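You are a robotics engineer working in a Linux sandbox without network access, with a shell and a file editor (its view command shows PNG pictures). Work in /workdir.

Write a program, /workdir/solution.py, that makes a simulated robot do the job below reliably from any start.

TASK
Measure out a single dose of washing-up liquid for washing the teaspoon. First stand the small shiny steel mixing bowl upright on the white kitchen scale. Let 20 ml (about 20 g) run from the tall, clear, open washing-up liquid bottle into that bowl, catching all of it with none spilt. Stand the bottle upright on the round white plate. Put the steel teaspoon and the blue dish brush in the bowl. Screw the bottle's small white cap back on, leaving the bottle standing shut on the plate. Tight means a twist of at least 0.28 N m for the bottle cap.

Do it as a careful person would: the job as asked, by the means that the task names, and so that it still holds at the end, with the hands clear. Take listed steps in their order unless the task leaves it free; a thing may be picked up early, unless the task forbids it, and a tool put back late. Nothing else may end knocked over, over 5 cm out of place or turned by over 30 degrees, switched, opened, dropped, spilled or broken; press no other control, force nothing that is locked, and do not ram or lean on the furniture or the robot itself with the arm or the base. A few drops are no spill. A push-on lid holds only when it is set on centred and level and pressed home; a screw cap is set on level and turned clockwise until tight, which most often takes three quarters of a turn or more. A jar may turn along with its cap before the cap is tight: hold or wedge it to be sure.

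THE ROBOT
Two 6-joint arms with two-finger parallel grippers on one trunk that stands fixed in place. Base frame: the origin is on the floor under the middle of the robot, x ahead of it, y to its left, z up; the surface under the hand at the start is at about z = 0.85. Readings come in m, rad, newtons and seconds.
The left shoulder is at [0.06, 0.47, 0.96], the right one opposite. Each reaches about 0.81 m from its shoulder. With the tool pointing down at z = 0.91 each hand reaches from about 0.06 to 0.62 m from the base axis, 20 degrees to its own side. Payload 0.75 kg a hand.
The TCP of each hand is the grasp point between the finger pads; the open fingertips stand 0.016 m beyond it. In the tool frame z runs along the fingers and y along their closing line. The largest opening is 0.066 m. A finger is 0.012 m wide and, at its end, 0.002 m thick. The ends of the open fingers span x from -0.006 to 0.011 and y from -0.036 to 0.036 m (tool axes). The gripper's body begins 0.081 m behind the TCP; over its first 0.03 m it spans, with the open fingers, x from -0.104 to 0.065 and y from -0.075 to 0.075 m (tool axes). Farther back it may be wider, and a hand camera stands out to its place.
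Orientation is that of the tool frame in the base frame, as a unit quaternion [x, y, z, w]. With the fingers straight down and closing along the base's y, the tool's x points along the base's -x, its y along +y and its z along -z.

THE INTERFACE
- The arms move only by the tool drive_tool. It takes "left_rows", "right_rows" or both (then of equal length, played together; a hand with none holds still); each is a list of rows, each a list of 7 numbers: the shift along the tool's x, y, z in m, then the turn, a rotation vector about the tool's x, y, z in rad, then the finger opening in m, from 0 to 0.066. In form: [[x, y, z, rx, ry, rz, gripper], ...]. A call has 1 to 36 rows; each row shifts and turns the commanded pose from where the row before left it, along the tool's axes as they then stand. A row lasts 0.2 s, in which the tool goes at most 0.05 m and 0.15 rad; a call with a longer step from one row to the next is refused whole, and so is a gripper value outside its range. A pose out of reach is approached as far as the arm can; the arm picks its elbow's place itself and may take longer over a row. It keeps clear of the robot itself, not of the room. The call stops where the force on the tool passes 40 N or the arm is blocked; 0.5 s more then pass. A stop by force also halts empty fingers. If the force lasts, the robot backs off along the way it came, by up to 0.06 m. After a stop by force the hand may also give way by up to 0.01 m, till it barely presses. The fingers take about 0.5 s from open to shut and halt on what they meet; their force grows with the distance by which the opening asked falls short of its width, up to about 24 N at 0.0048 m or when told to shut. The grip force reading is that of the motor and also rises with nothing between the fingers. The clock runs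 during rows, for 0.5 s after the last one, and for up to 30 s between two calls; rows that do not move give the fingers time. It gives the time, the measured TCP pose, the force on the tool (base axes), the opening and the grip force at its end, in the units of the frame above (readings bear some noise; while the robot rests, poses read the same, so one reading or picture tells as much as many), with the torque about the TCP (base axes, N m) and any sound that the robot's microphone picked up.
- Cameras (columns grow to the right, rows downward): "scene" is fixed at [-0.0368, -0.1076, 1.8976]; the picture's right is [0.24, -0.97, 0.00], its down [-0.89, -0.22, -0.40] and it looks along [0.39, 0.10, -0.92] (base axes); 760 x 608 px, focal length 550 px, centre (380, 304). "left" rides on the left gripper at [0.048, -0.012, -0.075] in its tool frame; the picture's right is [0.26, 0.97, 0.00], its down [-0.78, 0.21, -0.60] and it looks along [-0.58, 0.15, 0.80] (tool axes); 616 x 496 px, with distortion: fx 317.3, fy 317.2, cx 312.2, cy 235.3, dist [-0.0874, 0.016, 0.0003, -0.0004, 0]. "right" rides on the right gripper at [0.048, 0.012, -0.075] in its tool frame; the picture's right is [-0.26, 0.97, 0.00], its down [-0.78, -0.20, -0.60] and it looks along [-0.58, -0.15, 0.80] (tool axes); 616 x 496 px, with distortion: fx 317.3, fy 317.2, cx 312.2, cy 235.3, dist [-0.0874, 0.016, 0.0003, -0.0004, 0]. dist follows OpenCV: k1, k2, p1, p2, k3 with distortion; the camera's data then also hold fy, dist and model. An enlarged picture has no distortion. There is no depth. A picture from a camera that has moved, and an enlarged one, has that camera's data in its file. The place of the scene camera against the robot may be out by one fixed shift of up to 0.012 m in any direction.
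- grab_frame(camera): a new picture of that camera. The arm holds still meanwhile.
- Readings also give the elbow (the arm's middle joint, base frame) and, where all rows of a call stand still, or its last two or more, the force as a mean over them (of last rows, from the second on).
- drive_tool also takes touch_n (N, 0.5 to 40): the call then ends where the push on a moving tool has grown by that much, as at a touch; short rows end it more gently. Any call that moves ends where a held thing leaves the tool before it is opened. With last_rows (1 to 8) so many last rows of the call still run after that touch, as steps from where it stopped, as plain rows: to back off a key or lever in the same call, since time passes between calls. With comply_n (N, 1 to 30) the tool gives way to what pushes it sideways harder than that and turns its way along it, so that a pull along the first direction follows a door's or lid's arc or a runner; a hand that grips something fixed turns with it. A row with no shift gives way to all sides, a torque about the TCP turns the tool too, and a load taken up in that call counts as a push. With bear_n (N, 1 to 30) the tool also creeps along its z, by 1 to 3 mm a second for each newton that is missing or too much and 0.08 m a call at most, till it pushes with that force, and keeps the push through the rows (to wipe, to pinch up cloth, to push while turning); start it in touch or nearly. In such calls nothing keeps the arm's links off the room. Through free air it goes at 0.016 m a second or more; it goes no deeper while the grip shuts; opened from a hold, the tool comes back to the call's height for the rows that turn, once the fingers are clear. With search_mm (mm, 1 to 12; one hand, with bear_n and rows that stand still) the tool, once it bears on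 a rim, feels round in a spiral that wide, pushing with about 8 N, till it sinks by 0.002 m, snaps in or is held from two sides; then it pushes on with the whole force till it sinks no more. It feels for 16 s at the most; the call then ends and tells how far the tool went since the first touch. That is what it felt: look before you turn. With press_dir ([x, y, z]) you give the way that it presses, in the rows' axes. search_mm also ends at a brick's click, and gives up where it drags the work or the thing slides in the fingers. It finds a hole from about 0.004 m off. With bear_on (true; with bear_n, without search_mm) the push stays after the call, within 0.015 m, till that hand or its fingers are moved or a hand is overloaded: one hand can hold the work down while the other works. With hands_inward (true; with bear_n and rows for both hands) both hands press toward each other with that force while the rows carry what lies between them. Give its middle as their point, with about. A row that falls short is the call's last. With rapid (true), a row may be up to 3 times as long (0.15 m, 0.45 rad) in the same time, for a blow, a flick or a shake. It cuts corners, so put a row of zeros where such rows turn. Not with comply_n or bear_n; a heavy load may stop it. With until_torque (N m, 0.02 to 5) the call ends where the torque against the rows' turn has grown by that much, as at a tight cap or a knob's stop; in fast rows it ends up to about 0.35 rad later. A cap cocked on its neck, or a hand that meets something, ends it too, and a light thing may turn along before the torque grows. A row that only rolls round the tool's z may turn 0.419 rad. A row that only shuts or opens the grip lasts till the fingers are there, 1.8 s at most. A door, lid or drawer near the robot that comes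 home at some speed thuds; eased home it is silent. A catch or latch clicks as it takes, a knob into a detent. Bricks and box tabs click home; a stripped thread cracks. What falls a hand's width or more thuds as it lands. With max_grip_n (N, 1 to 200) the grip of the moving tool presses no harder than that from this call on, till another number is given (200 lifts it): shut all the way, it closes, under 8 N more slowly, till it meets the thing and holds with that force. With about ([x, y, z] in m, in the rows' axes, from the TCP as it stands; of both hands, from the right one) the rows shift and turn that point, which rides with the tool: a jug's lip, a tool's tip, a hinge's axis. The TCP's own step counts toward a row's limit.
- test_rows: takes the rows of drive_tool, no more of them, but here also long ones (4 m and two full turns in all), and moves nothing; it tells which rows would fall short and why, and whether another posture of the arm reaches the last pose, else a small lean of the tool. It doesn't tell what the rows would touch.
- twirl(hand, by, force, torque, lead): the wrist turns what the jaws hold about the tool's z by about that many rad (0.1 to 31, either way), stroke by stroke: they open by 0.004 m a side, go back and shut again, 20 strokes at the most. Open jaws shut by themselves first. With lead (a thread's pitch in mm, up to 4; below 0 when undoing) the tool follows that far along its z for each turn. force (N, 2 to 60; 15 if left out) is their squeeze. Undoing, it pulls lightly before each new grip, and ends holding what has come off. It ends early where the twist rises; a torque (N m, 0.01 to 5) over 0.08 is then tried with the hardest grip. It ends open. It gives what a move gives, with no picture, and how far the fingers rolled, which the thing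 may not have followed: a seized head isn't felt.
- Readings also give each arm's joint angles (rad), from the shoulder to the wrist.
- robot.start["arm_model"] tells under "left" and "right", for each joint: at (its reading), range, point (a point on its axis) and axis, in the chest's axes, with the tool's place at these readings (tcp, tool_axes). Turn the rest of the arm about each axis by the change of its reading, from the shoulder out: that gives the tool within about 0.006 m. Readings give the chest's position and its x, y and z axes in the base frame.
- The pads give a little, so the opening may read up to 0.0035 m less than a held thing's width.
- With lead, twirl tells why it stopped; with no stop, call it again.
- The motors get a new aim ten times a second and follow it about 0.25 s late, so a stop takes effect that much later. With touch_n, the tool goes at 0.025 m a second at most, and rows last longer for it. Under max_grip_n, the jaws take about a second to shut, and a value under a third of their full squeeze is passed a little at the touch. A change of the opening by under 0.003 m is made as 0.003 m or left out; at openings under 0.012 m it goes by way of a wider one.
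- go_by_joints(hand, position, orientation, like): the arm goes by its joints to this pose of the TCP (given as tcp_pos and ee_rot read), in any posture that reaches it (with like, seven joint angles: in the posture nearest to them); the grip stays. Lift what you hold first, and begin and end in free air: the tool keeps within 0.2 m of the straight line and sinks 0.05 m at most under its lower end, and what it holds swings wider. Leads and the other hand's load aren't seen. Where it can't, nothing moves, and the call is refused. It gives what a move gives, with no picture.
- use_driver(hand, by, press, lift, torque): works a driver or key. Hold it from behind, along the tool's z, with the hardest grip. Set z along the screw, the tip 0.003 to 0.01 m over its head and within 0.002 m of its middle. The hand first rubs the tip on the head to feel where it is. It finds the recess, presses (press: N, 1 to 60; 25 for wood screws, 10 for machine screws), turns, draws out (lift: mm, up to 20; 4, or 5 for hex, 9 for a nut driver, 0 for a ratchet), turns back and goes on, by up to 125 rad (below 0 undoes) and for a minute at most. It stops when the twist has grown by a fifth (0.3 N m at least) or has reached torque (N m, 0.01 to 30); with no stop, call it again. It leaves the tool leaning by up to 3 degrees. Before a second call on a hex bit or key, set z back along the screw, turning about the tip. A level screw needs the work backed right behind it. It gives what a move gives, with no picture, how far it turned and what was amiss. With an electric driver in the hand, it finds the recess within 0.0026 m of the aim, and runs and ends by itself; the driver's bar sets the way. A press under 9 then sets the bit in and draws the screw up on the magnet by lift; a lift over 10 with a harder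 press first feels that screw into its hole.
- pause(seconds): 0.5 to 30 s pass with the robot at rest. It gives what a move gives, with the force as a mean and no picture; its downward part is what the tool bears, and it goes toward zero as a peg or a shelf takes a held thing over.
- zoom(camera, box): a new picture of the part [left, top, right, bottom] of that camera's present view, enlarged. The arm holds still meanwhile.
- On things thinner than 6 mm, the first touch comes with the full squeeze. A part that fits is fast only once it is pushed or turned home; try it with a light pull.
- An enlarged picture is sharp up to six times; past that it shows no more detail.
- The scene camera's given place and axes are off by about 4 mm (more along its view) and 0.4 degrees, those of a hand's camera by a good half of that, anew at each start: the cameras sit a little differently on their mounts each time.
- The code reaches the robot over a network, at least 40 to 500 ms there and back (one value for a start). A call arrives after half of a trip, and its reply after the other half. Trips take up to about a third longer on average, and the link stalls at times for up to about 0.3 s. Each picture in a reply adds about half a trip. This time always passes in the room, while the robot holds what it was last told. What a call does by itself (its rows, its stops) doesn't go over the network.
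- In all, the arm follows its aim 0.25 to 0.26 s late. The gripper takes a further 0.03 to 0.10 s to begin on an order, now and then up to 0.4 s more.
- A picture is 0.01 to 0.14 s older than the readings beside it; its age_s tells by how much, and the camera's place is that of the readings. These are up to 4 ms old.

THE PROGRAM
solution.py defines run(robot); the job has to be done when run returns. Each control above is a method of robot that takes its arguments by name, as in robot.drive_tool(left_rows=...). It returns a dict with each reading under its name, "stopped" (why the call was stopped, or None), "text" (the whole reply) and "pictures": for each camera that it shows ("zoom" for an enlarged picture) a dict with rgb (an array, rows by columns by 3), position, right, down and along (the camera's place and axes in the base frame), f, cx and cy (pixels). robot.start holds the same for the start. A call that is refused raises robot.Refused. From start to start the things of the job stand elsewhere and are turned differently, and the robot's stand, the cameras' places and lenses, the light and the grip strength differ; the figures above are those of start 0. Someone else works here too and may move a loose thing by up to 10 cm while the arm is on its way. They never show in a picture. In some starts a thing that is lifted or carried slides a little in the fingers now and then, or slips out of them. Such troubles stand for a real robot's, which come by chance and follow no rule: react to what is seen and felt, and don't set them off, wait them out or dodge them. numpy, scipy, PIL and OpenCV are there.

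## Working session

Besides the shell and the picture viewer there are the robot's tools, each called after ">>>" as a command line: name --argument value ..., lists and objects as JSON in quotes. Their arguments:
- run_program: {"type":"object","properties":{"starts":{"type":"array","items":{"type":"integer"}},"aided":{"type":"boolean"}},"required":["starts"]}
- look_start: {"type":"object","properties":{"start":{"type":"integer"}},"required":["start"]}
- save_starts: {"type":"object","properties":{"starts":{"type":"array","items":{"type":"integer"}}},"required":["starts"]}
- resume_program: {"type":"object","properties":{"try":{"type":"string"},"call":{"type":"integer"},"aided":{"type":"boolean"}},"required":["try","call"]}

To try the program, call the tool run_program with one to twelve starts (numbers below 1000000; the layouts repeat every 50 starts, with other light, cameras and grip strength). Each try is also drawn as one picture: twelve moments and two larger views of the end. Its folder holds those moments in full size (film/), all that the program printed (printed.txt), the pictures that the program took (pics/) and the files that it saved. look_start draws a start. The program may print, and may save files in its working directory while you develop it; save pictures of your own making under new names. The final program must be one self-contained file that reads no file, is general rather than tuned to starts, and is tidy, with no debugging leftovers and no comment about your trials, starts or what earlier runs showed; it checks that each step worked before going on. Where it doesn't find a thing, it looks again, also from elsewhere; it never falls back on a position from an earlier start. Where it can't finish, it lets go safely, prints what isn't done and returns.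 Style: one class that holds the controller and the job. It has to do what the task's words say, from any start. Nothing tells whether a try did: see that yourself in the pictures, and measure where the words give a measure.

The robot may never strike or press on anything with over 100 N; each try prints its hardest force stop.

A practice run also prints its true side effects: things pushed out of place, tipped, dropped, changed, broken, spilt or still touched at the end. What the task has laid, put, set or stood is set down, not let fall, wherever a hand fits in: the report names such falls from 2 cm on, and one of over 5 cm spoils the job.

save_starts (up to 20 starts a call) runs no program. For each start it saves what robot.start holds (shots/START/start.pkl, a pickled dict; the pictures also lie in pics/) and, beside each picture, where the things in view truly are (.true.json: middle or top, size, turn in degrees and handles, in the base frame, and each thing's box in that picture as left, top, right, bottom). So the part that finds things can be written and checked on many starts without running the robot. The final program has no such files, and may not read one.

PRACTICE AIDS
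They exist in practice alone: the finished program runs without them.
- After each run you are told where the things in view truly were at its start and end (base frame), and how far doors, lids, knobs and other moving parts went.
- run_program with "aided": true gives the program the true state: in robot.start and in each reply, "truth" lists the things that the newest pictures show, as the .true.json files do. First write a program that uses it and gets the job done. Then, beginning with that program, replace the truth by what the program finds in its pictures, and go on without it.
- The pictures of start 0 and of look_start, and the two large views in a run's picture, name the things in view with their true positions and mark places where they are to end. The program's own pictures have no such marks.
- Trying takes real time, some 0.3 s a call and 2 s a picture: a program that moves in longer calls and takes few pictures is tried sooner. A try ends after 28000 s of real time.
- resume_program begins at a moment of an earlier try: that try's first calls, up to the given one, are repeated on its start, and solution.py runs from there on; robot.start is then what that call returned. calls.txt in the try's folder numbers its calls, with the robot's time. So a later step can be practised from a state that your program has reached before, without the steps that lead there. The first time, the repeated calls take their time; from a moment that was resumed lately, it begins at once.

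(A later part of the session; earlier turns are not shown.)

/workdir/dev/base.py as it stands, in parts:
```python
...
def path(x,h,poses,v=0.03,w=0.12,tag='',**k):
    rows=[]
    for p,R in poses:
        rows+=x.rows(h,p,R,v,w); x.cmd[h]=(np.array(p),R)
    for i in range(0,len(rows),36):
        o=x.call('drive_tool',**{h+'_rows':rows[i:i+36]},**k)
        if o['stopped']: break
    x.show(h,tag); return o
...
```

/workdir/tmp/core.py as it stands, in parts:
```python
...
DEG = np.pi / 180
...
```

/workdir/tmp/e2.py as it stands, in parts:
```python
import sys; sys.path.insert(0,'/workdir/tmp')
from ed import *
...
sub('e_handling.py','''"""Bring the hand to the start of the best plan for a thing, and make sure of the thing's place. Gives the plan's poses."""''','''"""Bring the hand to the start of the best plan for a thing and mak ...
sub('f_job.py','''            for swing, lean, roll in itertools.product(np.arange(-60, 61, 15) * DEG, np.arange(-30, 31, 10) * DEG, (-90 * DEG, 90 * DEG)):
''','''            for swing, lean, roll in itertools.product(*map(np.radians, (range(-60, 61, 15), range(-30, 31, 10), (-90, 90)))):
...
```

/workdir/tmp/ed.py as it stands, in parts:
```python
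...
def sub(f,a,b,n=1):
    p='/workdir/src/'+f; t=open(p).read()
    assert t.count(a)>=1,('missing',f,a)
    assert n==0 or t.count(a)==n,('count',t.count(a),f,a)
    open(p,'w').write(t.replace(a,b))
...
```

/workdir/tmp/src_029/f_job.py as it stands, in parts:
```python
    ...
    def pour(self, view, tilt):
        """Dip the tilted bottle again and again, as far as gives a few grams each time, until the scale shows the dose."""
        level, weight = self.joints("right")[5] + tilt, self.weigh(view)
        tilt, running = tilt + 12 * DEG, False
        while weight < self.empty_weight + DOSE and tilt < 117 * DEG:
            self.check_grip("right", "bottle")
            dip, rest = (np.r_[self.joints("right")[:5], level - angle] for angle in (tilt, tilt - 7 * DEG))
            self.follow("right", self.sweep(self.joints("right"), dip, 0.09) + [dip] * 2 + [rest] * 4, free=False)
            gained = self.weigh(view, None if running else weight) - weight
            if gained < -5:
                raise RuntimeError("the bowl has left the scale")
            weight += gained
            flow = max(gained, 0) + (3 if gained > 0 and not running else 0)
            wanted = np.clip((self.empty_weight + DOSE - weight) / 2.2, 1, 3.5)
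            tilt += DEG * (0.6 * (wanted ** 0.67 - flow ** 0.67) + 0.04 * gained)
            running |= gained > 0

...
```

```bash
cd /workdir; cat src/a_head.py src/b_motion.py
```

```text
"""Dose 20 g of washing-up liquid into the bowl on the scale, add spoon and brush, and cap the bottle on the plate."""
import contextlib
import itertools

import cv2
import numpy as np
from scipy.optimize import least_squares
from scipy.sparse.csgraph import dijkstra
from scipy.spatial.transform import Rotation

UP = np.array([0.0, 0.0, 1.0])
DEG = np.pi / 180
HANDS = ("left", "right")

# The arms: shoulders, link lengths, joint directions and joint ranges.
SHOULDER = {"left": np.array([0.06, 0.47, 0.96]), "right": np.array([0.06, -0.47, 0.96])}
SIDE = {"left": 1, "right": -1}
SIGN = {"left": np.array([-1.0, 1, 1, -1, 1, -1]), "right": np.ones(6)}
UPPER_ARM, UPPER_BEND, FOREARM, HAND = np.hypot(0.3, 0.06), np.arctan2(0.06, 0.3), 0.3, 0.2
LOWEST = np.array([-3.054, -1.815, 0.035, -3.054, -1.832, -3.054])
HIGHEST = np.array([3.054, 1.221, 3.106, 3.054, 2.199, 3.054])
OPEN = 0.066
HOUSING = [[0, -0.055, -0.092, 0.024], [0, 0.055, -0.092, 0.024], [0, 0, -0.11, 0.04], [0, 0, -0.16, 0.04],
           [0.045, 0, -0.095, 0.03], [-0.07, 0, -0.105, 0.036]]

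# Heights and sizes of the things, in m.
COUNTER, HEADROOM = 0.85, 1.55
PAN_HEIGHT, DISPLAY = 0.018, np.array([-0.104, 0.0, 0.018])
PLATE_RADIUS, PLATE_FLOOR = 0.0995, 0.006
BOWL_RADIUS = 0.103
BOWL_INSIDE = np.array([[0.0, 0.044, 0.066, 0.082, 0.092, 0.098, 0.105], [0.002, 0.003, 0.016, 0.036, 0.06, 0.1, 0.1]])
BOTTLE_HEIGHT, CAP_DEPTH = 0.293, 0.017
DOSE, TIGHT = 20, 0.28

# Balls (x, y, z, radius) that fill each thing, in its own frame: on what it stands, x along its length.
BALLS = {
    "scale": [[x, y, -0.042, 0.06] for x in (-0.07, 0.034) for y in (-0.028, 0.028)],
    "plate": [[0, 0, -0.08, 0.1]],
    "bowl": [[across * np.cos(a), across * np.sin(a), z, radius] for across, z, radius, count in
             ((0.1, 0.096, 0.004, 36), (0.088, 0.05, 0.008, 18), (0.062, 0.016, 0.008, 12))
             for a in np.arange(count) * 2 * np.pi / count],
    "bottle": [[x, 0, z, 0.023] for x in (-0.02, 0.02) for z in np.arange(0.023, 0.23, 0.033)]
              + [[0, 0, 0.245, 0.025], [0, 0, 0.278, 0.015]],
    "cap": [[0, 0, 0.017, 0.017], [0, 0, 0.033, 0.011]],
    "spoon": [[x, 0, 0.0105 + 0.1 * x, 0.004] for x in np.arange(-0.067, 0.03, 0.012)]
             + [[0.045, -0.006, 0.008, 0.008], [0.045, 0.006, 0.008, 0.008], [0.064, 0, 0.008, 0.005]],
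    "brush": [[x, 0, 0.021 + 0.11 * x, 0.01] for x in np.arange(-0.115, 0.08, 0.0125)]
              + [[0.1 + x, y, z, 0.008] for x, y in ((0.017, 0), (0, 0.017), (0, -0.017), (-0.017, 0)) for z in (0.008, 0.031)],
}

# For each thing: the height of its middle, how far around it a picture has to reach, how far its edges move as it turns.
FRAMES = {"scale": (0.018, 0.17, 0.09), "plate": (0.02, 0.135, 0), "bowl": (0.1, 0.14, 0), "bottle": (0.16, 0.14, 0.018),
          "cap": (0.02, 0.05, 0), "spoon": (0.008, 0.1, 0.055), "brush": (0.02, 0.16, 0.1)}
# The turn after which it looks the same, the grain at which it is searched for, and the fit that makes it certain in a search.
PERIODS = {"scale": 2 * np.pi, "plate": 1e-9, "bowl": 1e-9, "bottle": np.pi, "cap": 1e-9, "spoon": 2 * np.pi, "brush": 2 * np.pi}
GRAINS = {"scale": 0.003, "plate": 0.004, "bowl": 0.003, "bottle": 0.002, "cap": 0.0017, "spoon": 0.002, "brush": 0.004}
CERTAIN = {"scale": 0.4, "plate": 0.48, "bowl": 0.42, "bottle": 0.46, "cap": 0.53, "spoon": 0.46, "brush": 0.5}
# So much less is enough where it was last seen.
EXPECTED = 0.09
# The finger gaps between which it is held.
GAPS = {"bowl": (0.0015, 0.016), "bottle": (0.032, 0.047), "neck": (0.007, 0.032), "cap": (0.026, 0.036),
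        "spoon": (0.001, 0.014), "brush": (0.008, 0.028)}
# For each handle: where it is taken, how high the fingertips stay, the best lean of the hand, and the fingers' opening.
HANDLES = {"spoon": (-0.04, 0, 30 * DEG, 0.025), "brush": (-0.01, 0.007, -20 * DEG, 0.045)}

# What the cameras look for. BODIES are stacks of ovals (height, half length, half width), of which the silhouette shows.
# RINGS (x, y, z, radius) and OUTLINES (x, half width, z) are sharp edges.
BODIES = {
    "bottle": [[0, 0.001, 0.001], [0, 0.0404, 0.0205], [0.008, 0.0422, 0.0216], [0.06, 0.0428, 0.0225], [0.12, 0.0415, 0.022],
               [0.16, 0.0403, 0.0213], [0.195, 0.0385, 0.0202], [0.23, 0.034, 0.0185], [0.255, 0.0259, 0.017],
               [0.2756, 0.0142, 0.0142], [0.292, 0.0132, 0.0132]],
    "cap": [[0, 0.001, 0.001], [0, 0.0165, 0.0165], [0.023, 0.016, 0.016]],
}
RINGS = {"scale": [[-0.104, -0.055, 0.02, 0.009]], "plate": [[0, 0, 0.019, 0.0992]],
         "bowl": [[0, 0, 0.099, 0.103], [0, 0, 0.099, 0.098]], "bottle": [[0, 0, 0.292, 0.0118]],
         "mouth": [[0, 0, 0, 0.0124], [0, 0, -0.019, 0.0124]], "cap": [[0, 0, 0.0227, 0.0163], [0, 0, 0.0414, 0.0105]],
         "brush": [[0.104, 0, 0.032, 0.0205]]}
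OUTLINES = {
    "scale": [[[-0.128, 0, 0.017], [-0.128, 0.065, 0.017], [-0.122, 0.079, 0.017], [-0.108, 0.085, 0.017], [0.072, 0.085, 0.017],
               [0.086, 0.079, 0.017], [0.092, 0.065, 0.017], [0.092, 0, 0.017]],
              [[-0.116, 0, 0.018], [-0.116, 0.03, 0.018], [-0.092, 0.03, 0.018], [-0.092, 0, 0.018]]],
    "spoon": [[[-0.0705, 0, 0.002], [-0.0685, 0.0034, 0.002], [-0.065, 0.0041, 0.0023], [-0.03, 0.0032, 0.0065],
               [0, 0.002, 0.011], [0.015, 0.002, 0.013], [0.022, 0.0027, 0.011], [0.026, 0.0065, 0.01], [0.032, 0.0117, 0.0095],
               [0.04, 0.0142, 0.009], [0.047, 0.0144, 0.009], [0.056, 0.0126, 0.009], [0.064, 0.0084, 0.01],
               [0.068, 0.004, 0.01], [0.069, 0, 0.01]]],
    "brush": [[[-0.123, 0, 0.007], [-0.121, 0.0057, 0.007], [-0.114, 0.0105, 0.006], [-0.06, 0.0122, 0.009],
               [-0.03, 0.0112, 0.0145], [0, 0.009, 0.02], [0.035, 0.0074, 0.028], [0.07, 0.0087, 0.032], [0.086, 0.01, 0.032]]],
}
OUTLINES["upturned spoon"] = [[[x, y, 0.0145 - z - 0.065 * x] for x, y, z in OUTLINES["spoon"][0]]]

# The back and the right end of the counter are taken up: posts (x, y, radius, height), seen from the scale.
TAKEN = ([(0.265, y, 0.1, 0.095) for y in np.arange(-0.6, 0.7, 0.1)] + [(0.45, y, 0.13, 0.35) for y in np.arange(-0.9, 0.8, 0.15)]
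         + [(0.06, -0.7, 0.07, 0.1), (0.06, -0.82, 0.07, 0.1), (0.26, -0.75, 0.12, 0.28), (0.3, 0.52, 0.15, 0.18)])
FRONT_EDGE, FREE_DEPTH = -0.268, 0.06

# The digits 0 to 9 of the scale's display: how much ink lies in each of 8 by 5 cells.
DIGITS = np.array([list(map(int, digit)) for digit in (
    "1797167276940589404994049850586828517961", "1692087920329200292002920019201394388877",
    "2798277287310670039302950295007833498877", "1798277286210660178101585110498727828972",
    "0059001990055911819154191967984449300191", "5889476210752208999443068000498627738971",
    "0698258264841109799397068850495827717971", "7789944367001930057001930049100670007600",
    "2798277176850663878158376940498606838982", "1797177286940588506949879011485628528971")]) / 9

# The map of the counter: one cell a millimetre, rows toward the robot, columns to its right.
MAP_CORNER, MAP_SHAPE, CELL = np.array([0.80, 0.70]), (560, 1400), 0.001

# How far the cameras and the joints' zeros may be out: scene camera (turn, shift), then for
# each hand its six joints and its camera's mount (turn, shift).
SPREAD = np.r_[[0.007] * 3, [0.008] * 3,
               np.tile([0.013, 0.006, 0.008, 0.042, 0.035, 0.038] + [0.003] * 3 + [0.002] * 3, 2)]

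# The outlines of the open fingertips in the left hand's picture (the right one's is its mirror
# image) when the camera sits as given, and their middles in the tool frame.
TIP_OUTLINES = np.array([[[122.1, 147.1], [211.3, 139.0], [209.0, 170.1], [167.6, 248.7]],
                         [[420.0, 301.9], [403.5, 215.8], [416.4, 190.4], [484.1, 228.1]]])
TIP_MIDDLES = np.array([[0.005, -0.036, 0.003], [0.005, 0.036, 0.003]])


class Job:
    """The controller of the two arms and the job that they do."""

    def __init__(self, robot):
        self.robot = robot
        self.reading = dict(robot.start)
        self.cameras = {name: self.view(name, picture) for name, picture in robot.start["pictures"].items()}
        self.errors = np.zeros(len(SPREAD))
        self.sightings = []
        self.tips = {}
        self.marks = None
        self.shapes = {}
        self.command = {hand: self.read_joints(hand) for hand in HANDS}
        self.in_step = {hand: True for hand in HANDS}
        self.trim = {hand: np.zeros((2, 6)) for hand in HANDS}
        self.grip = {hand: OPEN for hand in HANDS}
        self.load = {hand: np.zeros((0, 4)) for hand in HANDS}
        self.obstacles = {"shoulders": [(x, y, 0.08, z + 0.03) for x, y, z in SHOULDER.values()]}
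        self.found = {}
        self.held = {}
        self.taken_at = {}
        self.empty_weight = self.weight = self.plate_home = None
        self.cap_tight = False

    # ------------------------------------------------------------------ geometry

    @staticmethod
    def turn(vector):
        return Rotation.from_rotvec(vector).as_matrix()

    @staticmethod
    def turn_vector(matrix):
        return Rotation.from_matrix(matrix).as_rotvec()

    @staticmethod
    def about_y(angle):
        c, s = np.cos(angle), np.sin(angle)
        return np.array([[c, 0, s], [0, 1, 0], [-s, 0, c]])

    @staticmethod
    def about_z(angle):
        c, s = np.cos(angle), np.sin(angle)
        return np.array([[c, -s, 0], [s, c, 0], [0, 0, 1]])

    @staticmethod
    def heading(angle):
        return np.array([np.cos(angle), np.sin(angle), 0.0])

    @staticmethod
    def bearing(vector):
        return np.arctan2(vector[1], vector[0])

    @staticmethod
    def wrap(angle, period=2 * np.pi):
        return (angle + period / 2) % period - period / 2

    @staticmethod
    def at_height(point, z):
        return np.array([point[0], point[1], z])

    @staticmethod
    def apart(a, b):
        return float(np.hypot(a[0] - b[0], a[1] - b[1]))

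    def tool(self, azimuth, pitch, roll=0.0):
        """Tool axes with the fingers along the azimuth, pitched down; without roll the camera is underneath."""
        return self.about_z(azimuth) @ self.about_y(np.pi / 2 + pitch) @ self.about_z(roll)

    # ------------------------------------------------------------------ the arm's model

    def links(self, hand, q):
        """Elbow, wrist, TCP and tool axes at the joint angles q."""
        q = q * SIGN[hand]
        swing = self.about_z(q[0])
        elbow = SHOULDER[hand] + UPPER_ARM * swing @ self.about_y(q[1] + UPPER_BEND)[:, 2]
        axes = swing @ self.about_y(q[1] + q[2])
        wrist = elbow + FOREARM * axes[:, 2]
        axes = axes @ self.about_z(q[3]) @ self.about_y(q[4]) @ self.about_z(q[5])
        return elbow, wrist, wrist + HAND * axes[:, 2], axes

    def forward(self, hand, q):
        return self.links(hand, q)[2:]

    def postures(self, hand, point, axes, margin=0.03):
        """The joint angles, at most two sets, that bring the tool to a pose."""
        wrist = point - HAND * axes[:, 2] - SHOULDER[hand]
        far = np.linalg.norm(wrist)
        if not 0.1 < far < UPPER_ARM + FOREARM - 0.0005:
            return []
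        swing, slant = self.bearing(wrist), np.arccos(wrist[2] / far)
        upper = slant - np.arccos((UPPER_ARM ** 2 + far ** 2 - FOREARM ** 2) / (2 * UPPER_ARM * far)) - UPPER_BEND
        fore = slant + np.arccos((FOREARM ** 2 + far ** 2 - UPPER_ARM ** 2) / (2 * FOREARM * far))
        rest = (self.about_z(swing) @ self.about_y(fore)).T @ axes
        first, bend = np.arctan2(rest[1, 2], rest[0, 2]), np.arccos(np.clip(rest[2, 2], -1, 1))
        last = np.arctan2(rest[2, 1], -rest[2, 0])
        wrists = ((first, bend, last), (self.wrap(first + np.pi), -bend, self.wrap(last + np.pi)))
        both = [np.array([swing, upper, fore - upper, *angles]) * SIGN[hand] for angles in wrists]
        return [q for q in both if self.slack(hand, q) > margin]

    def slack(self, hand, q):
        """How far the nearest joint is from the end of its range."""
        read = q - self.zeros(hand)
        return min((read - LOWEST).min(), (HIGHEST - read).min())

    def zeros(self, hand, errors=None):
        """What has to be added to the joint readings to give the true angles."""
        first = 6 + 12 * HANDS.index(hand)
        return (self.errors if errors is None else errors)[first:first + 6]

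    def read_joints(self, hand):
        return np.array(self.reading[hand + "_joint angles"], float)[[0, 1, 3, 4, 5, 6]]

    def joints(self, hand):
        return self.read_joints(hand) + self.zeros(hand)

    def pose(self, hand):
        """Where the tool truly is."""
        point, axes = self.forward(hand, self.joints(hand))
        return point + self.reading[hand + "_tcp_pos"] - self.forward(hand, self.read_joints(hand))[0], axes

    def gap(self, hand):
        return self.reading[hand + "_finger_gap"]

    def holds(self, hand):
        return self.held[hand][0] if hand in self.held else None

    def play(self, hand, q):
        """How far each joint stays off its command when it was last moved upward (row 0) or downward (row 1)."""
        elbow, wrist, point, _ = self.links(hand, q)
        outward = self.heading(q[0] * SIGN[hand][0])
        torque = outward @ (8.1 * elbow + 9.2 * wrist + 3.1 * point - 20.4 * SHOULDER[hand])
        usual = [[-2, 1.6 * torque - 6.5, -3, -3.6, -5, -4], [3, 4.2 * torque + 15, 14, 3.9, 5, 4]]
        return np.array(usual) / 1000 + self.trim[hand]

    # ------------------------------------------------------------------ paths

    def trace(self, hand, poses, q=None, step=0.02, turn=0.1):
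        """Joint angles, one set a row, along straight lines through the poses; None if the arm can't follow."""
        q = self.joints(hand) if q is None else q
        start, path = self.forward(hand, q), []
        for point, axes in poses:
            twist = self.turn_vector(start[1].T @ axes)
            count = int(max(np.linalg.norm(point - start[0]) / step, np.linalg.norm(twist) / turn)) + 1
            for share in np.arange(1, count + 1) / count:
                choices = self.postures(hand, start[0] + share * (point - start[0]), start[1] @ self.turn(share * twist), 0.01)
                if not choices:
                    return None
                nearest = min(choices, key=lambda choice: np.abs(choice - q).max())
                if np.abs(nearest - q).max() > 0.9:
                    return None
                path += self.sweep(q, nearest, 0.2)
                q = nearest
            start = point, axes
        return path

    @staticmethod
    def sweep(start, end, step=0.1):
        """Joint angles, one set a row, along a straight line in joint space."""
        count = int(np.abs((end - start) / step).max()) + 1
        return [start + (end - start) * (k + 1) / count for k in range(count)]

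    def gripper(self, hand):
        """Balls (x, y, z, radius) in the tool frame that fill what is held, the fingertips and the rest of the hand."""
        half = max(self.grip[hand], 0.01) / 2
        fingers = [[0.002, side * (half + out), z, radius] for out, z, radius in
                   ((0.002, 0.01, 0.007), (0.008, -0.02, 0.012), (0.016, -0.05, 0.018)) for side in (-1, 1)]
        return np.vstack([self.load[hand], fingers, HOUSING])

    def body(self, hand, q):
        """Balls that fill the gripper and the forearm at the joint angles q."""
        elbow, wrist, point, axes = self.links(hand, q)
        balls = self.gripper(hand)
        balls[:, :3] = point + balls[:, :3] @ axes.T
        return np.vstack([balls, np.c_[np.linspace(wrist, elbow, 6), np.full(6, 0.04)]])

    def clearances(self, hand, path, touch=()):
        """At each posture of a path, the room between the arm and the counter, the things and the other arm.

        The fingertips and what they hold may touch the things named."""
        balls = np.array([self.body(hand, q) for q in path])
        x, y, z, radius = np.moveaxis(balls, -1, 0)
        rooms = {"counter": z - COUNTER, "ceiling": HEADROOM - z}
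        for name, posts in self.obstacles.items():
            a, b, across, top = np.transpose(posts)[:, :, None, None]
            rooms[name] = np.sqrt((np.sqrt((x - a) ** 2 + (y - b) ** 2) - across).clip(0) ** 2 + (z - top).clip(0) ** 2).min(0)
        other = HANDS[1 - HANDS.index(hand)]
        for k, ball in enumerate(self.body(other, self.joints(other))):
            rooms[k] = np.linalg.norm(balls[..., :3] - ball[:3], axis=2) - ball[3] - 0.02
        for name in set(touch) & set(rooms):
            rooms[name][:, :2 + len(self.load[hand])] = np.inf
        return (np.min(list(rooms.values()), axis=0) - radius).min(1)

    def clearance(self, hand, path, touch=()):
        return self.clearances(hand, path, touch).min()

    def spills(self, hand, path):
        """Whether a path tips the open bottle too far."""
        return self.holds(hand) == "bottle" and any(self.forward(hand, q)[1][2] @ self.held[hand][2][:, 2] < 0.85 for q in path)

    def choose(self, hand, options, touch=(), suits=None, from_here=False):
        """The best of the options (cost, poses) that the arm can follow: the posture to begin in, and the poses."""
        here, best = self.joints(hand), (np.inf, None, None)
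        for cost, poses in sorted(options, key=lambda option: option[0]):
            if cost >= best[0]:
                break
            for q in [here] if from_here else self.postures(hand, *poses[0]):
                path = self.trace(hand, poses, q, 0.03, 0.2) if suits is None or suits(q) else None
                if path is None:
                    continue
                room = self.clearance(hand, path, touch)
                slack, elbow = min(self.slack(hand, step) for step in path), min(step[2] for step in path)
                total = (cost + 60 * max(0.018 - room, 0) + 4 * max(0.15 - slack, 0) + 3 * max(0.85 - elbow, 0)
                         + (0.15 if hand in self.held else 0.03) * np.abs(q - here).max())
                if room > 0.002 and elbow > 0.4 and total < best[0]:
                    best = total, q, poses
        if best[1] is None:
            raise RuntimeError(f"the {hand} arm has no way to do it")
        return best[1:]

    def can(self, hand, options, *more):
        """Whether the arm can follow one of the options."""
        try:
            return bool(self.choose(hand, options, *more))
        except RuntimeError:
            return False

    def waypoints(self, hand, start, goal, count):
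        """Postures that a way between two postures might go through: withdrawn, raised and scattered ones."""
        nodes, chance = [], np.random.default_rng(count)
        for q in (start, goal):
            point, axes = self.forward(hand, q)
            inward = -self.heading(self.bearing(point - SHOULDER[hand]))
            for shift in (0.05 * UP, 0.1 * UP + 0.05 * inward, -0.05 * axes[:, 2], 0.03 * UP - 0.1 * axes[:, 2],
                          0.06 * UP + 0.14 * inward):
                nodes += (self.trace(hand, [(point + shift, axes)], q, 0.05) or [])[-1:]
        for share in chance.uniform(-0.2, 1.2, count).clip(0, 1):
            bend = chance.uniform([-0.7, -0.8, -0.9, -0.3, -0.5, 0], [0.7, 0.15, 0.5, 0.3, 0.5, 0])
            q = start + share * (goal - start) + chance.uniform(0.2, (count / 90) ** 0.4) * bend
            if self.holds(hand) == "bottle":
                axes = self.tool(q[0] * SIGN[hand][0] + chance.normal(0, 0.7), 0)
                nodes += self.postures(hand, self.links(hand, q)[1] + HAND * axes[:, 2], axes)
            else:
                nodes.append(q)
        return nodes

    def route(self, hand, goal, count=90):
        """The shortest free path to a posture through a net of waypoints."""
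        start = self.joints(hand)
        nodes = np.array([start, goal, *self.waypoints(hand, start, goal, count)])
        room = np.array([min(self.clearance(hand, [q]), 0.035) * (self.slack(hand, q) > 0) for q in nodes])
        room[2:][(room[2:] < max(min(0.03, *room[:2]), 0.003)) | (nodes[2:, 2] < min(0.85, *nodes[:2, 2]) - 0.1)] = -np.inf
        pace = np.array([0.06, 0.06, 0.07, 0.13, 0.12, 0.14]) * (0.7 if len(self.load[hand]) else 1)
        changes = np.abs(nodes[:, None] - nodes)
        cost = 3 + np.linalg.norm(changes / pace, axis=2)
        cost[np.isinf(room)] = cost[:, np.isinf(room)] = 0
        wrist_straightens = np.outer(nodes[:, 4], nodes[:, 4]) < 0.1 * changes[..., 4] + 0.01
        cost[wrist_straightens & (changes[..., 3] > 1.2 * changes[..., 4] + 0.05)] = 0
        free = {}
        for _ in range(5 * count):
            before = dijkstra(cost, indices=0, return_predecessors=True)[1]
            if before[1] < 0:
                break
            way = [1]
            while way[0]:
                way.insert(0, before[way[0]])
            for a, b in zip(way, way[1:]):
                if (a, b) not in free:
                    path = self.sweep(nodes[a], nodes[b], pace)
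                    ends = np.minimum(room[a] + 0.003 * np.arange(len(path)), room[b] + 0.003 * np.arange(len(path))[::-1])
                    if self.spills(hand, path) or (self.clearances(hand, path) < np.minimum(ends - 0.004, 0.03)).any():
                        cost[a, b] = cost[b, a] = 0
                        break
                    free[a, b] = path
            else:
                return [q for edge in zip(way, way[1:]) for q in free[edge]]
        if count > 300:
            raise RuntimeError(f"the {hand} arm has no free way")
        return self.route(hand, goal, 2 * count)

    # ------------------------------------------------------------------ moving

    def ask(self, control, **arguments):
        reply = getattr(self.robot, control)(**arguments)
        self.reading.update(reply)
        return reply

    def rows(self, hand, start, end):
        """The rows that take the commanded pose from one set of joint angles to another."""
        (point, axes), (to_point, to_axes) = self.forward(hand, start), self.forward(hand, end)
        shift, twist = axes.T @ (to_point - point), self.turn_vector(axes.T @ to_axes)
        if np.linalg.norm(shift) < 0.049 and np.linalg.norm(twist) < 0.148:
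            return [[*map(float, shift), *map(float, twist), float(self.grip[hand])]]
        return self.rows(hand, start, (start + end) / 2) + self.rows(hand, (start + end) / 2, end)

    def drive(self, hand, path, free=True, caution=1.0, after=None):
        """Follow a path of true joint angles, commanding past each joint's play. In free air, learn that play."""
        if not self.in_step[hand]:
            self.fall_in_step(hand)
        last = self.read_joints(hand) if after is None else after - self.zeros(hand)
        begin, behind, rows = last, last - self.command[hand], []
        moved = np.zeros(6)
        for q in path:
            aim = q - self.zeros(hand)
            change, play = aim - last, self.play(hand, q)
            behind = behind + (np.where(change > 0, *play) - behind) * caution * (1 - np.exp(-np.abs(change) / 0.002))
            moved = np.where(change * moved >= 0, moved + change, change)
            command = np.clip(aim - behind, LOWEST + 0.002, HIGHEST - 0.002)
            rows += self.rows(hand, self.command[hand], command)
            self.command[hand], last = command, aim
        for first in range(0, len(rows), 36):
            stopped = self.ask("drive_tool", **{hand + "_rows": rows[first:first + 36]})["stopped"]
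            if stopped:
                self.in_step[hand] = False
                return stopped
        if free:
            now = self.read_joints(hand)
            miss = now - self.command[hand] - np.where(moved > 0, *self.play(hand, path[-1]))
            for joint in np.nonzero((np.abs(moved) > 0.003) & (np.abs(now - begin) > 0.002))[0]:
                self.trim[hand][int(moved[joint] < 0), joint] += 0.6 * np.clip(miss[joint], -0.02, 0.02)
        return None

    def fall_in_step(self, hand):
        """After a stop the commanded pose is unknown: command one outright that leaves the arm where it is."""
        read = self.read_joints(hand)
        command = np.clip(read - self.play(hand, read).mean(0), LOWEST + 0.01, HIGHEST - 0.01)
        point, axes = self.forward(hand, command)
        self.ask("go_by_joints", hand=hand, position=point.tolist(), like=np.insert(command, 2, 0).tolist(),
                 orientation=Rotation.from_matrix(axes).as_quat().tolist())
        self.command[hand], self.in_step[hand] = command, True

    def settle(self, hand, point, axes, within=0.0015):
        """Take out what is left of the tool's error, sparing the sticky shoulder where the other joints can do it."""
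        def error(pose):
            return np.r_[point - pose[0], 0.12 * self.turn_vector(axes @ pose[1].T)]

        for _ in range(8):
            off = error(self.pose(hand))
            if np.linalg.norm(off[:3]) < within and np.linalg.norm(off[3:]) < 1.3 * within:
                return
            q = self.joints(hand)
            here = error(self.forward(hand, q))
            slopes = np.array([here - error(self.forward(hand, q + 1e-4 * joint)) for joint in np.eye(6)]).T / 1e-4
            effort = np.array([0.02, 0.03, 0.03, 0.02, 0.02, 0.02])
            change = np.linalg.solve(slopes.T @ slopes + np.diag(effort ** 2), slopes.T @ off)
            if abs(change[1]) < 0.005:
                effort[1] = 10
                change = np.linalg.solve(slopes.T @ slopes + np.diag(effort ** 2), slopes.T @ off)
            if self.drive(hand, [q + change], caution=0.85):
                return

    def line(self, hand, poses, step):
        path = self.trace(hand, poses, step=step)
        if path is None:
            raise RuntimeError(f"the {hand} arm can't follow its line")
        return path

    def follow(self, hand, path, free=True, after=None):
        """Drive along a path, and tell whether that went in one go.

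        A nearly straight arm reads its joints' friction as a great force, so there it goes on after a stop by force."""
        for stops in range(6):
            stopped = self.drive(hand, path, free, after=after)
            if not stopped:
                return stops == 0
            q = self.joints(hand)
            if "force" not in stopped or q[2] > 0.95:
                break
            nearest = np.abs(path - q).max(1).argmin()
            path, after = self.sweep(q, path[nearest], 0.02) + path[nearest + 1:], None
        raise RuntimeError(f"the {hand} arm was {stopped}")

    def move(self, hand, *poses, step=0.012, within=None, free=True):
        """Take the tool along straight lines through the poses."""
        self.follow(hand, self.line(hand, poses, step), free)
        if within:
            self.settle(hand, *poses[-1], within)

    def lower(self, hand, point, axes, above, below, within=0.003):
        """Let the tool down in steps, from above a point to below it, until something bears it. Tells whether something does."""
        self.move(hand, (point + above * UP, axes), within=within)
        path, heights = [self.joints(hand)] + self.line(hand, [(point - below * UP, axes)], 0.003), []
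        for last, q in zip(path, path[1:]):
            if not self.follow(hand, [q], False, last):
                heights = []
            heights.append(self.pose(hand)[0][2])
            lag = heights[-1] - self.forward(hand, q)[0][2]
            if len(heights) > 2 and heights[-3] - heights[-1] < 0.0018 and lag > 0.0035:
                return True
        return False

    def roll(self, hand, angle, **options):
        """Turn the tool about its fingers from wherever it is commanded to be."""
        count = int(abs(angle) / 0.1) + 1
        self.in_step[hand] = False
        self.ask("drive_tool", **{hand + "_rows": [[0, 0, 0, 0, 0, angle / count, self.grip[hand]]] * count}, **options)

    def travel(self, hand, goal):
        """Take the arm to a posture through free air."""
        self.follow(hand, self.route(hand, goal))
        if np.abs(self.joints(hand) - goal)[3:].max() > 0.3:
            self.in_step[hand] = False
            self.follow(hand, self.route(hand, goal))

    def fingers(self, hand, opening):
        self.grip[hand] = float(np.clip(opening, 0, OPEN))
        self.ask("drive_tool", **{hand + "_rows": [[0, 0, 0, 0, 0, 0, self.grip[hand]]] * 2})

    def park(self, hand):
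        """Hold the hand beside its shoulder, out of the scene camera's way."""
        point = np.array([0.2, 0.63 * SIDE[hand], 1.16])
        goal = self.postures(hand, point, self.tool(0.85 * SIDE[hand], 90 * DEG))[0]
        if np.abs(self.joints(hand) - goal).max() > 0.15:
            self.travel(hand, goal)
```

```bash
cd /workdir; cat > tmp/e1.py <<'E'
import sys; sys.path.insert(0,'/workdir/tmp')
from ed import *
sub('f_job.py','tilt - 7 * DEG','tilt - 4 * DEG')
sub('f_job.py','DEG * (0.6 * (wanted','DEG * (0.5 * (wanted')
E
./py tmp/e1.py; ./mk.sh x8; (time ./py dev/mock.py) 2>&1 | tail -12; cat src/e_handling.py
```

```text
1781 solution.py
32   4s rows 1320 spoon+2mm z40 r17 brush+0mm z80 r22 | dose 0.44
33   4s rows 1307 spoon+3mm z38 r27 brush+0mm z80 r22 | 
34   6s rows 1502 DRAG8 spoon+13mm z59 r13 brush+5mm z86 r10 SLIDE8 | shut_bott 0.62
35   5s rows 1494 DRAG3 spoon_in_reach(c1.0 r24 0s) spoon(c1.0 r24 0s) spoon+1mm z36 r16 brush+0mm z81 r22 SLIDE3 | 
36   7s rows 1497 DRAG7 spoon_in_reach(c1.9 r18 0s) spoon(c1.9 r18 0s) spoon+2mm z38 r13 brush+0mm z81 r24 SLIDE7 (route approach 3s 44 rows) | 
37   6s rows 1556 DRAG11 spoon+11mm z46 r18 brush+2mm z82 r20 SLIDE11 | 
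38   6s rows 1488 DRAG7 spoon+8mm z48 r13 brush+0mm z81 r20 SLIDE7 | 
39   6s rows 1496 DRAG7 spoon+7mm z52 r17 brush+1mm z82 r17 SLIDE7 | shut_bott 0.63

real	1m48.167s
user	3m29.981s
sys	0m1.699s

    # ------------------------------------------------------------------ taking and putting

    @staticmethod
    def tip_depth(axes, opening):
        """How far the lowest corner of the fingertips lies under the TCP."""
        corners = np.array([[x, side * (opening / 2 + 0.002), 0.016] for x in (-0.006, 0.011) for side in (-1, 1)])
        return -(corners @ axes[2]).min()

    def approach(self, hand, name, plans, touch=(), suits=None):
        """Bring the hand to the start of the best plan for a thing and make sure of its place. Gives the plan's poses."""
        cameras = ("scene", hand) if name == "bottle" or hand in self.held else (hand, "scene")
        for _ in range(4):
            planned = self.known(name)
            q, poses = self.choose(hand, plans(planned), (name, "counter", *touch), suits)
            self.travel(hand, q)
            seen = self.find(name, cameras)
            turned = self.wrap(seen[3] - planned[3], PERIODS[name])
            if name == "bottle" and abs(turned) < 0.55:  # Its outline hardly shows so small a turn.
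                turned = 0
            if self.apart(seen, planned) < 0.008 and abs(turned) < 0.12:
                self.note(name, np.r_[seen[:3], planned[3] + turned])
                if np.abs(self.joints(hand) - q).max() > 0.15:
                    self.travel(hand, q)
                turn = self.about_z(turned)
                return [(seen[:3] + turn @ (point - planned[:3]), turn @ axes) for point, axes in poses]
        raise RuntimeError(f"the {name} doesn't stay where it is seen")

    def approach_open(self, hand, name, grips, opening=OPEN, suits=None):
        self.grip[hand] = opening
        return self.approach(hand, name, grips, suits=suits)

    def check_grip(self, hand, name):
        if not GAPS[name][0] < self.gap(hand) < GAPS[name][1]:
            raise RuntimeError(f"the {name} isn't held")

    def grasp(self, hand, name):
        self.fingers(hand, 0)
        self.check_grip(hand, name)

    def lift(self, hand, name, height):
        """Shut the fingers on a thing and raise it. The bottle tapers, so they close if it slides down."""
        self.taken_at[name] = point, axes = self.pose(hand)
        self.grasp(hand, name)
        place, balls, gap = self.found[name], np.array(BALLS[name]), self.gap(hand)
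        self.held[hand] = name, axes.T @ (place[:3] - point), axes.T @ self.about_z(place[3])
        self.load[hand] = np.c_[(self.spot(place, balls[:, :3]) - point) @ axes, balls[:, 3]]
        del self.obstacles[name]
        self.move(hand, (point + height * UP, axes), free=False)
        self.check_grip(hand, name)
        if name == "bottle" and self.gap(hand) < gap - 0.00065:
            raise RuntimeError("the bottle has slid in the fingers")

    def holding_at(self, hand, point, yaw):
        """The tool's pose that has the held thing standing at a point, turned by yaw."""
        _, offset, turn = self.held[hand]
        axes = self.about_z(yaw) @ turn.T
        return point - axes @ offset, axes

    def part_with(self, hand):
        """Stop counting the held thing as part of the hand, and note where it is left."""
        name, offset, turn = self.held.pop(hand)
        point, axes = self.pose(hand)
        point, self.load[hand] = point + axes @ offset, np.zeros((0, 4))
        self.note(name, np.r_[point[:2], self.floor(name, point), self.bearing(axes @ turn[:, 0])])

    def let_go(self, hand, wider, *shifts):
        """Open the fingers wider and take the hand away by the first of the shifts that is free, or else by the freest."""
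        if hand in self.held:
            self.part_with(hand)
        self.fingers(hand, self.gap(hand) + wider)
        point, axes = self.pose(hand)
        paths = [path for path in (self.trace(hand, [(point + shift, axes)], step=0.012) for shift in shifts) if path]
        rooms = [self.clearances(hand, path, [*self.found, "counter"]).clip(None, 0.01).mean() for path in paths]
        if paths:
            self.follow(hand, paths[np.argmax(rooms - 0.001 * np.arange(len(paths)))], free=False)

    def put_back(self, hand):
        """Set the held thing down where it was taken. It may hang lower in the fingers than it did."""
        point, axes = self.taken_at[self.holds(hand)]
        options = [(-10 * above, [(point + above * UP, axes), (point, axes)]) for above in (0.075, 0.05)]
        q, ((over, _), _) = self.choose(hand, options, ["counter"])
        self.travel(hand, q)
        self.lower(hand, point, axes, over[2] - point[2], 0.004)

    def clear(self, hand):
        """After a mishap: put back or let go of what a hand holds, and take the hand away."""
        if hand in self.held:
            self.fingers(hand, 0)
            if self.gap(hand) > 0.001:
                self.put_back(hand)
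        if self.grip[hand] == 0 or self.clearance(hand, [self.joints(hand)]) < 0.02:
            back = -self.pose(hand)[1][:, 2]
            self.let_go(hand, 0.03, 0.085 * back, 0.045 * back, 0.06 * UP, 0.02 * UP)
        self.grip[hand] = OPEN
        self.park(hand)
```

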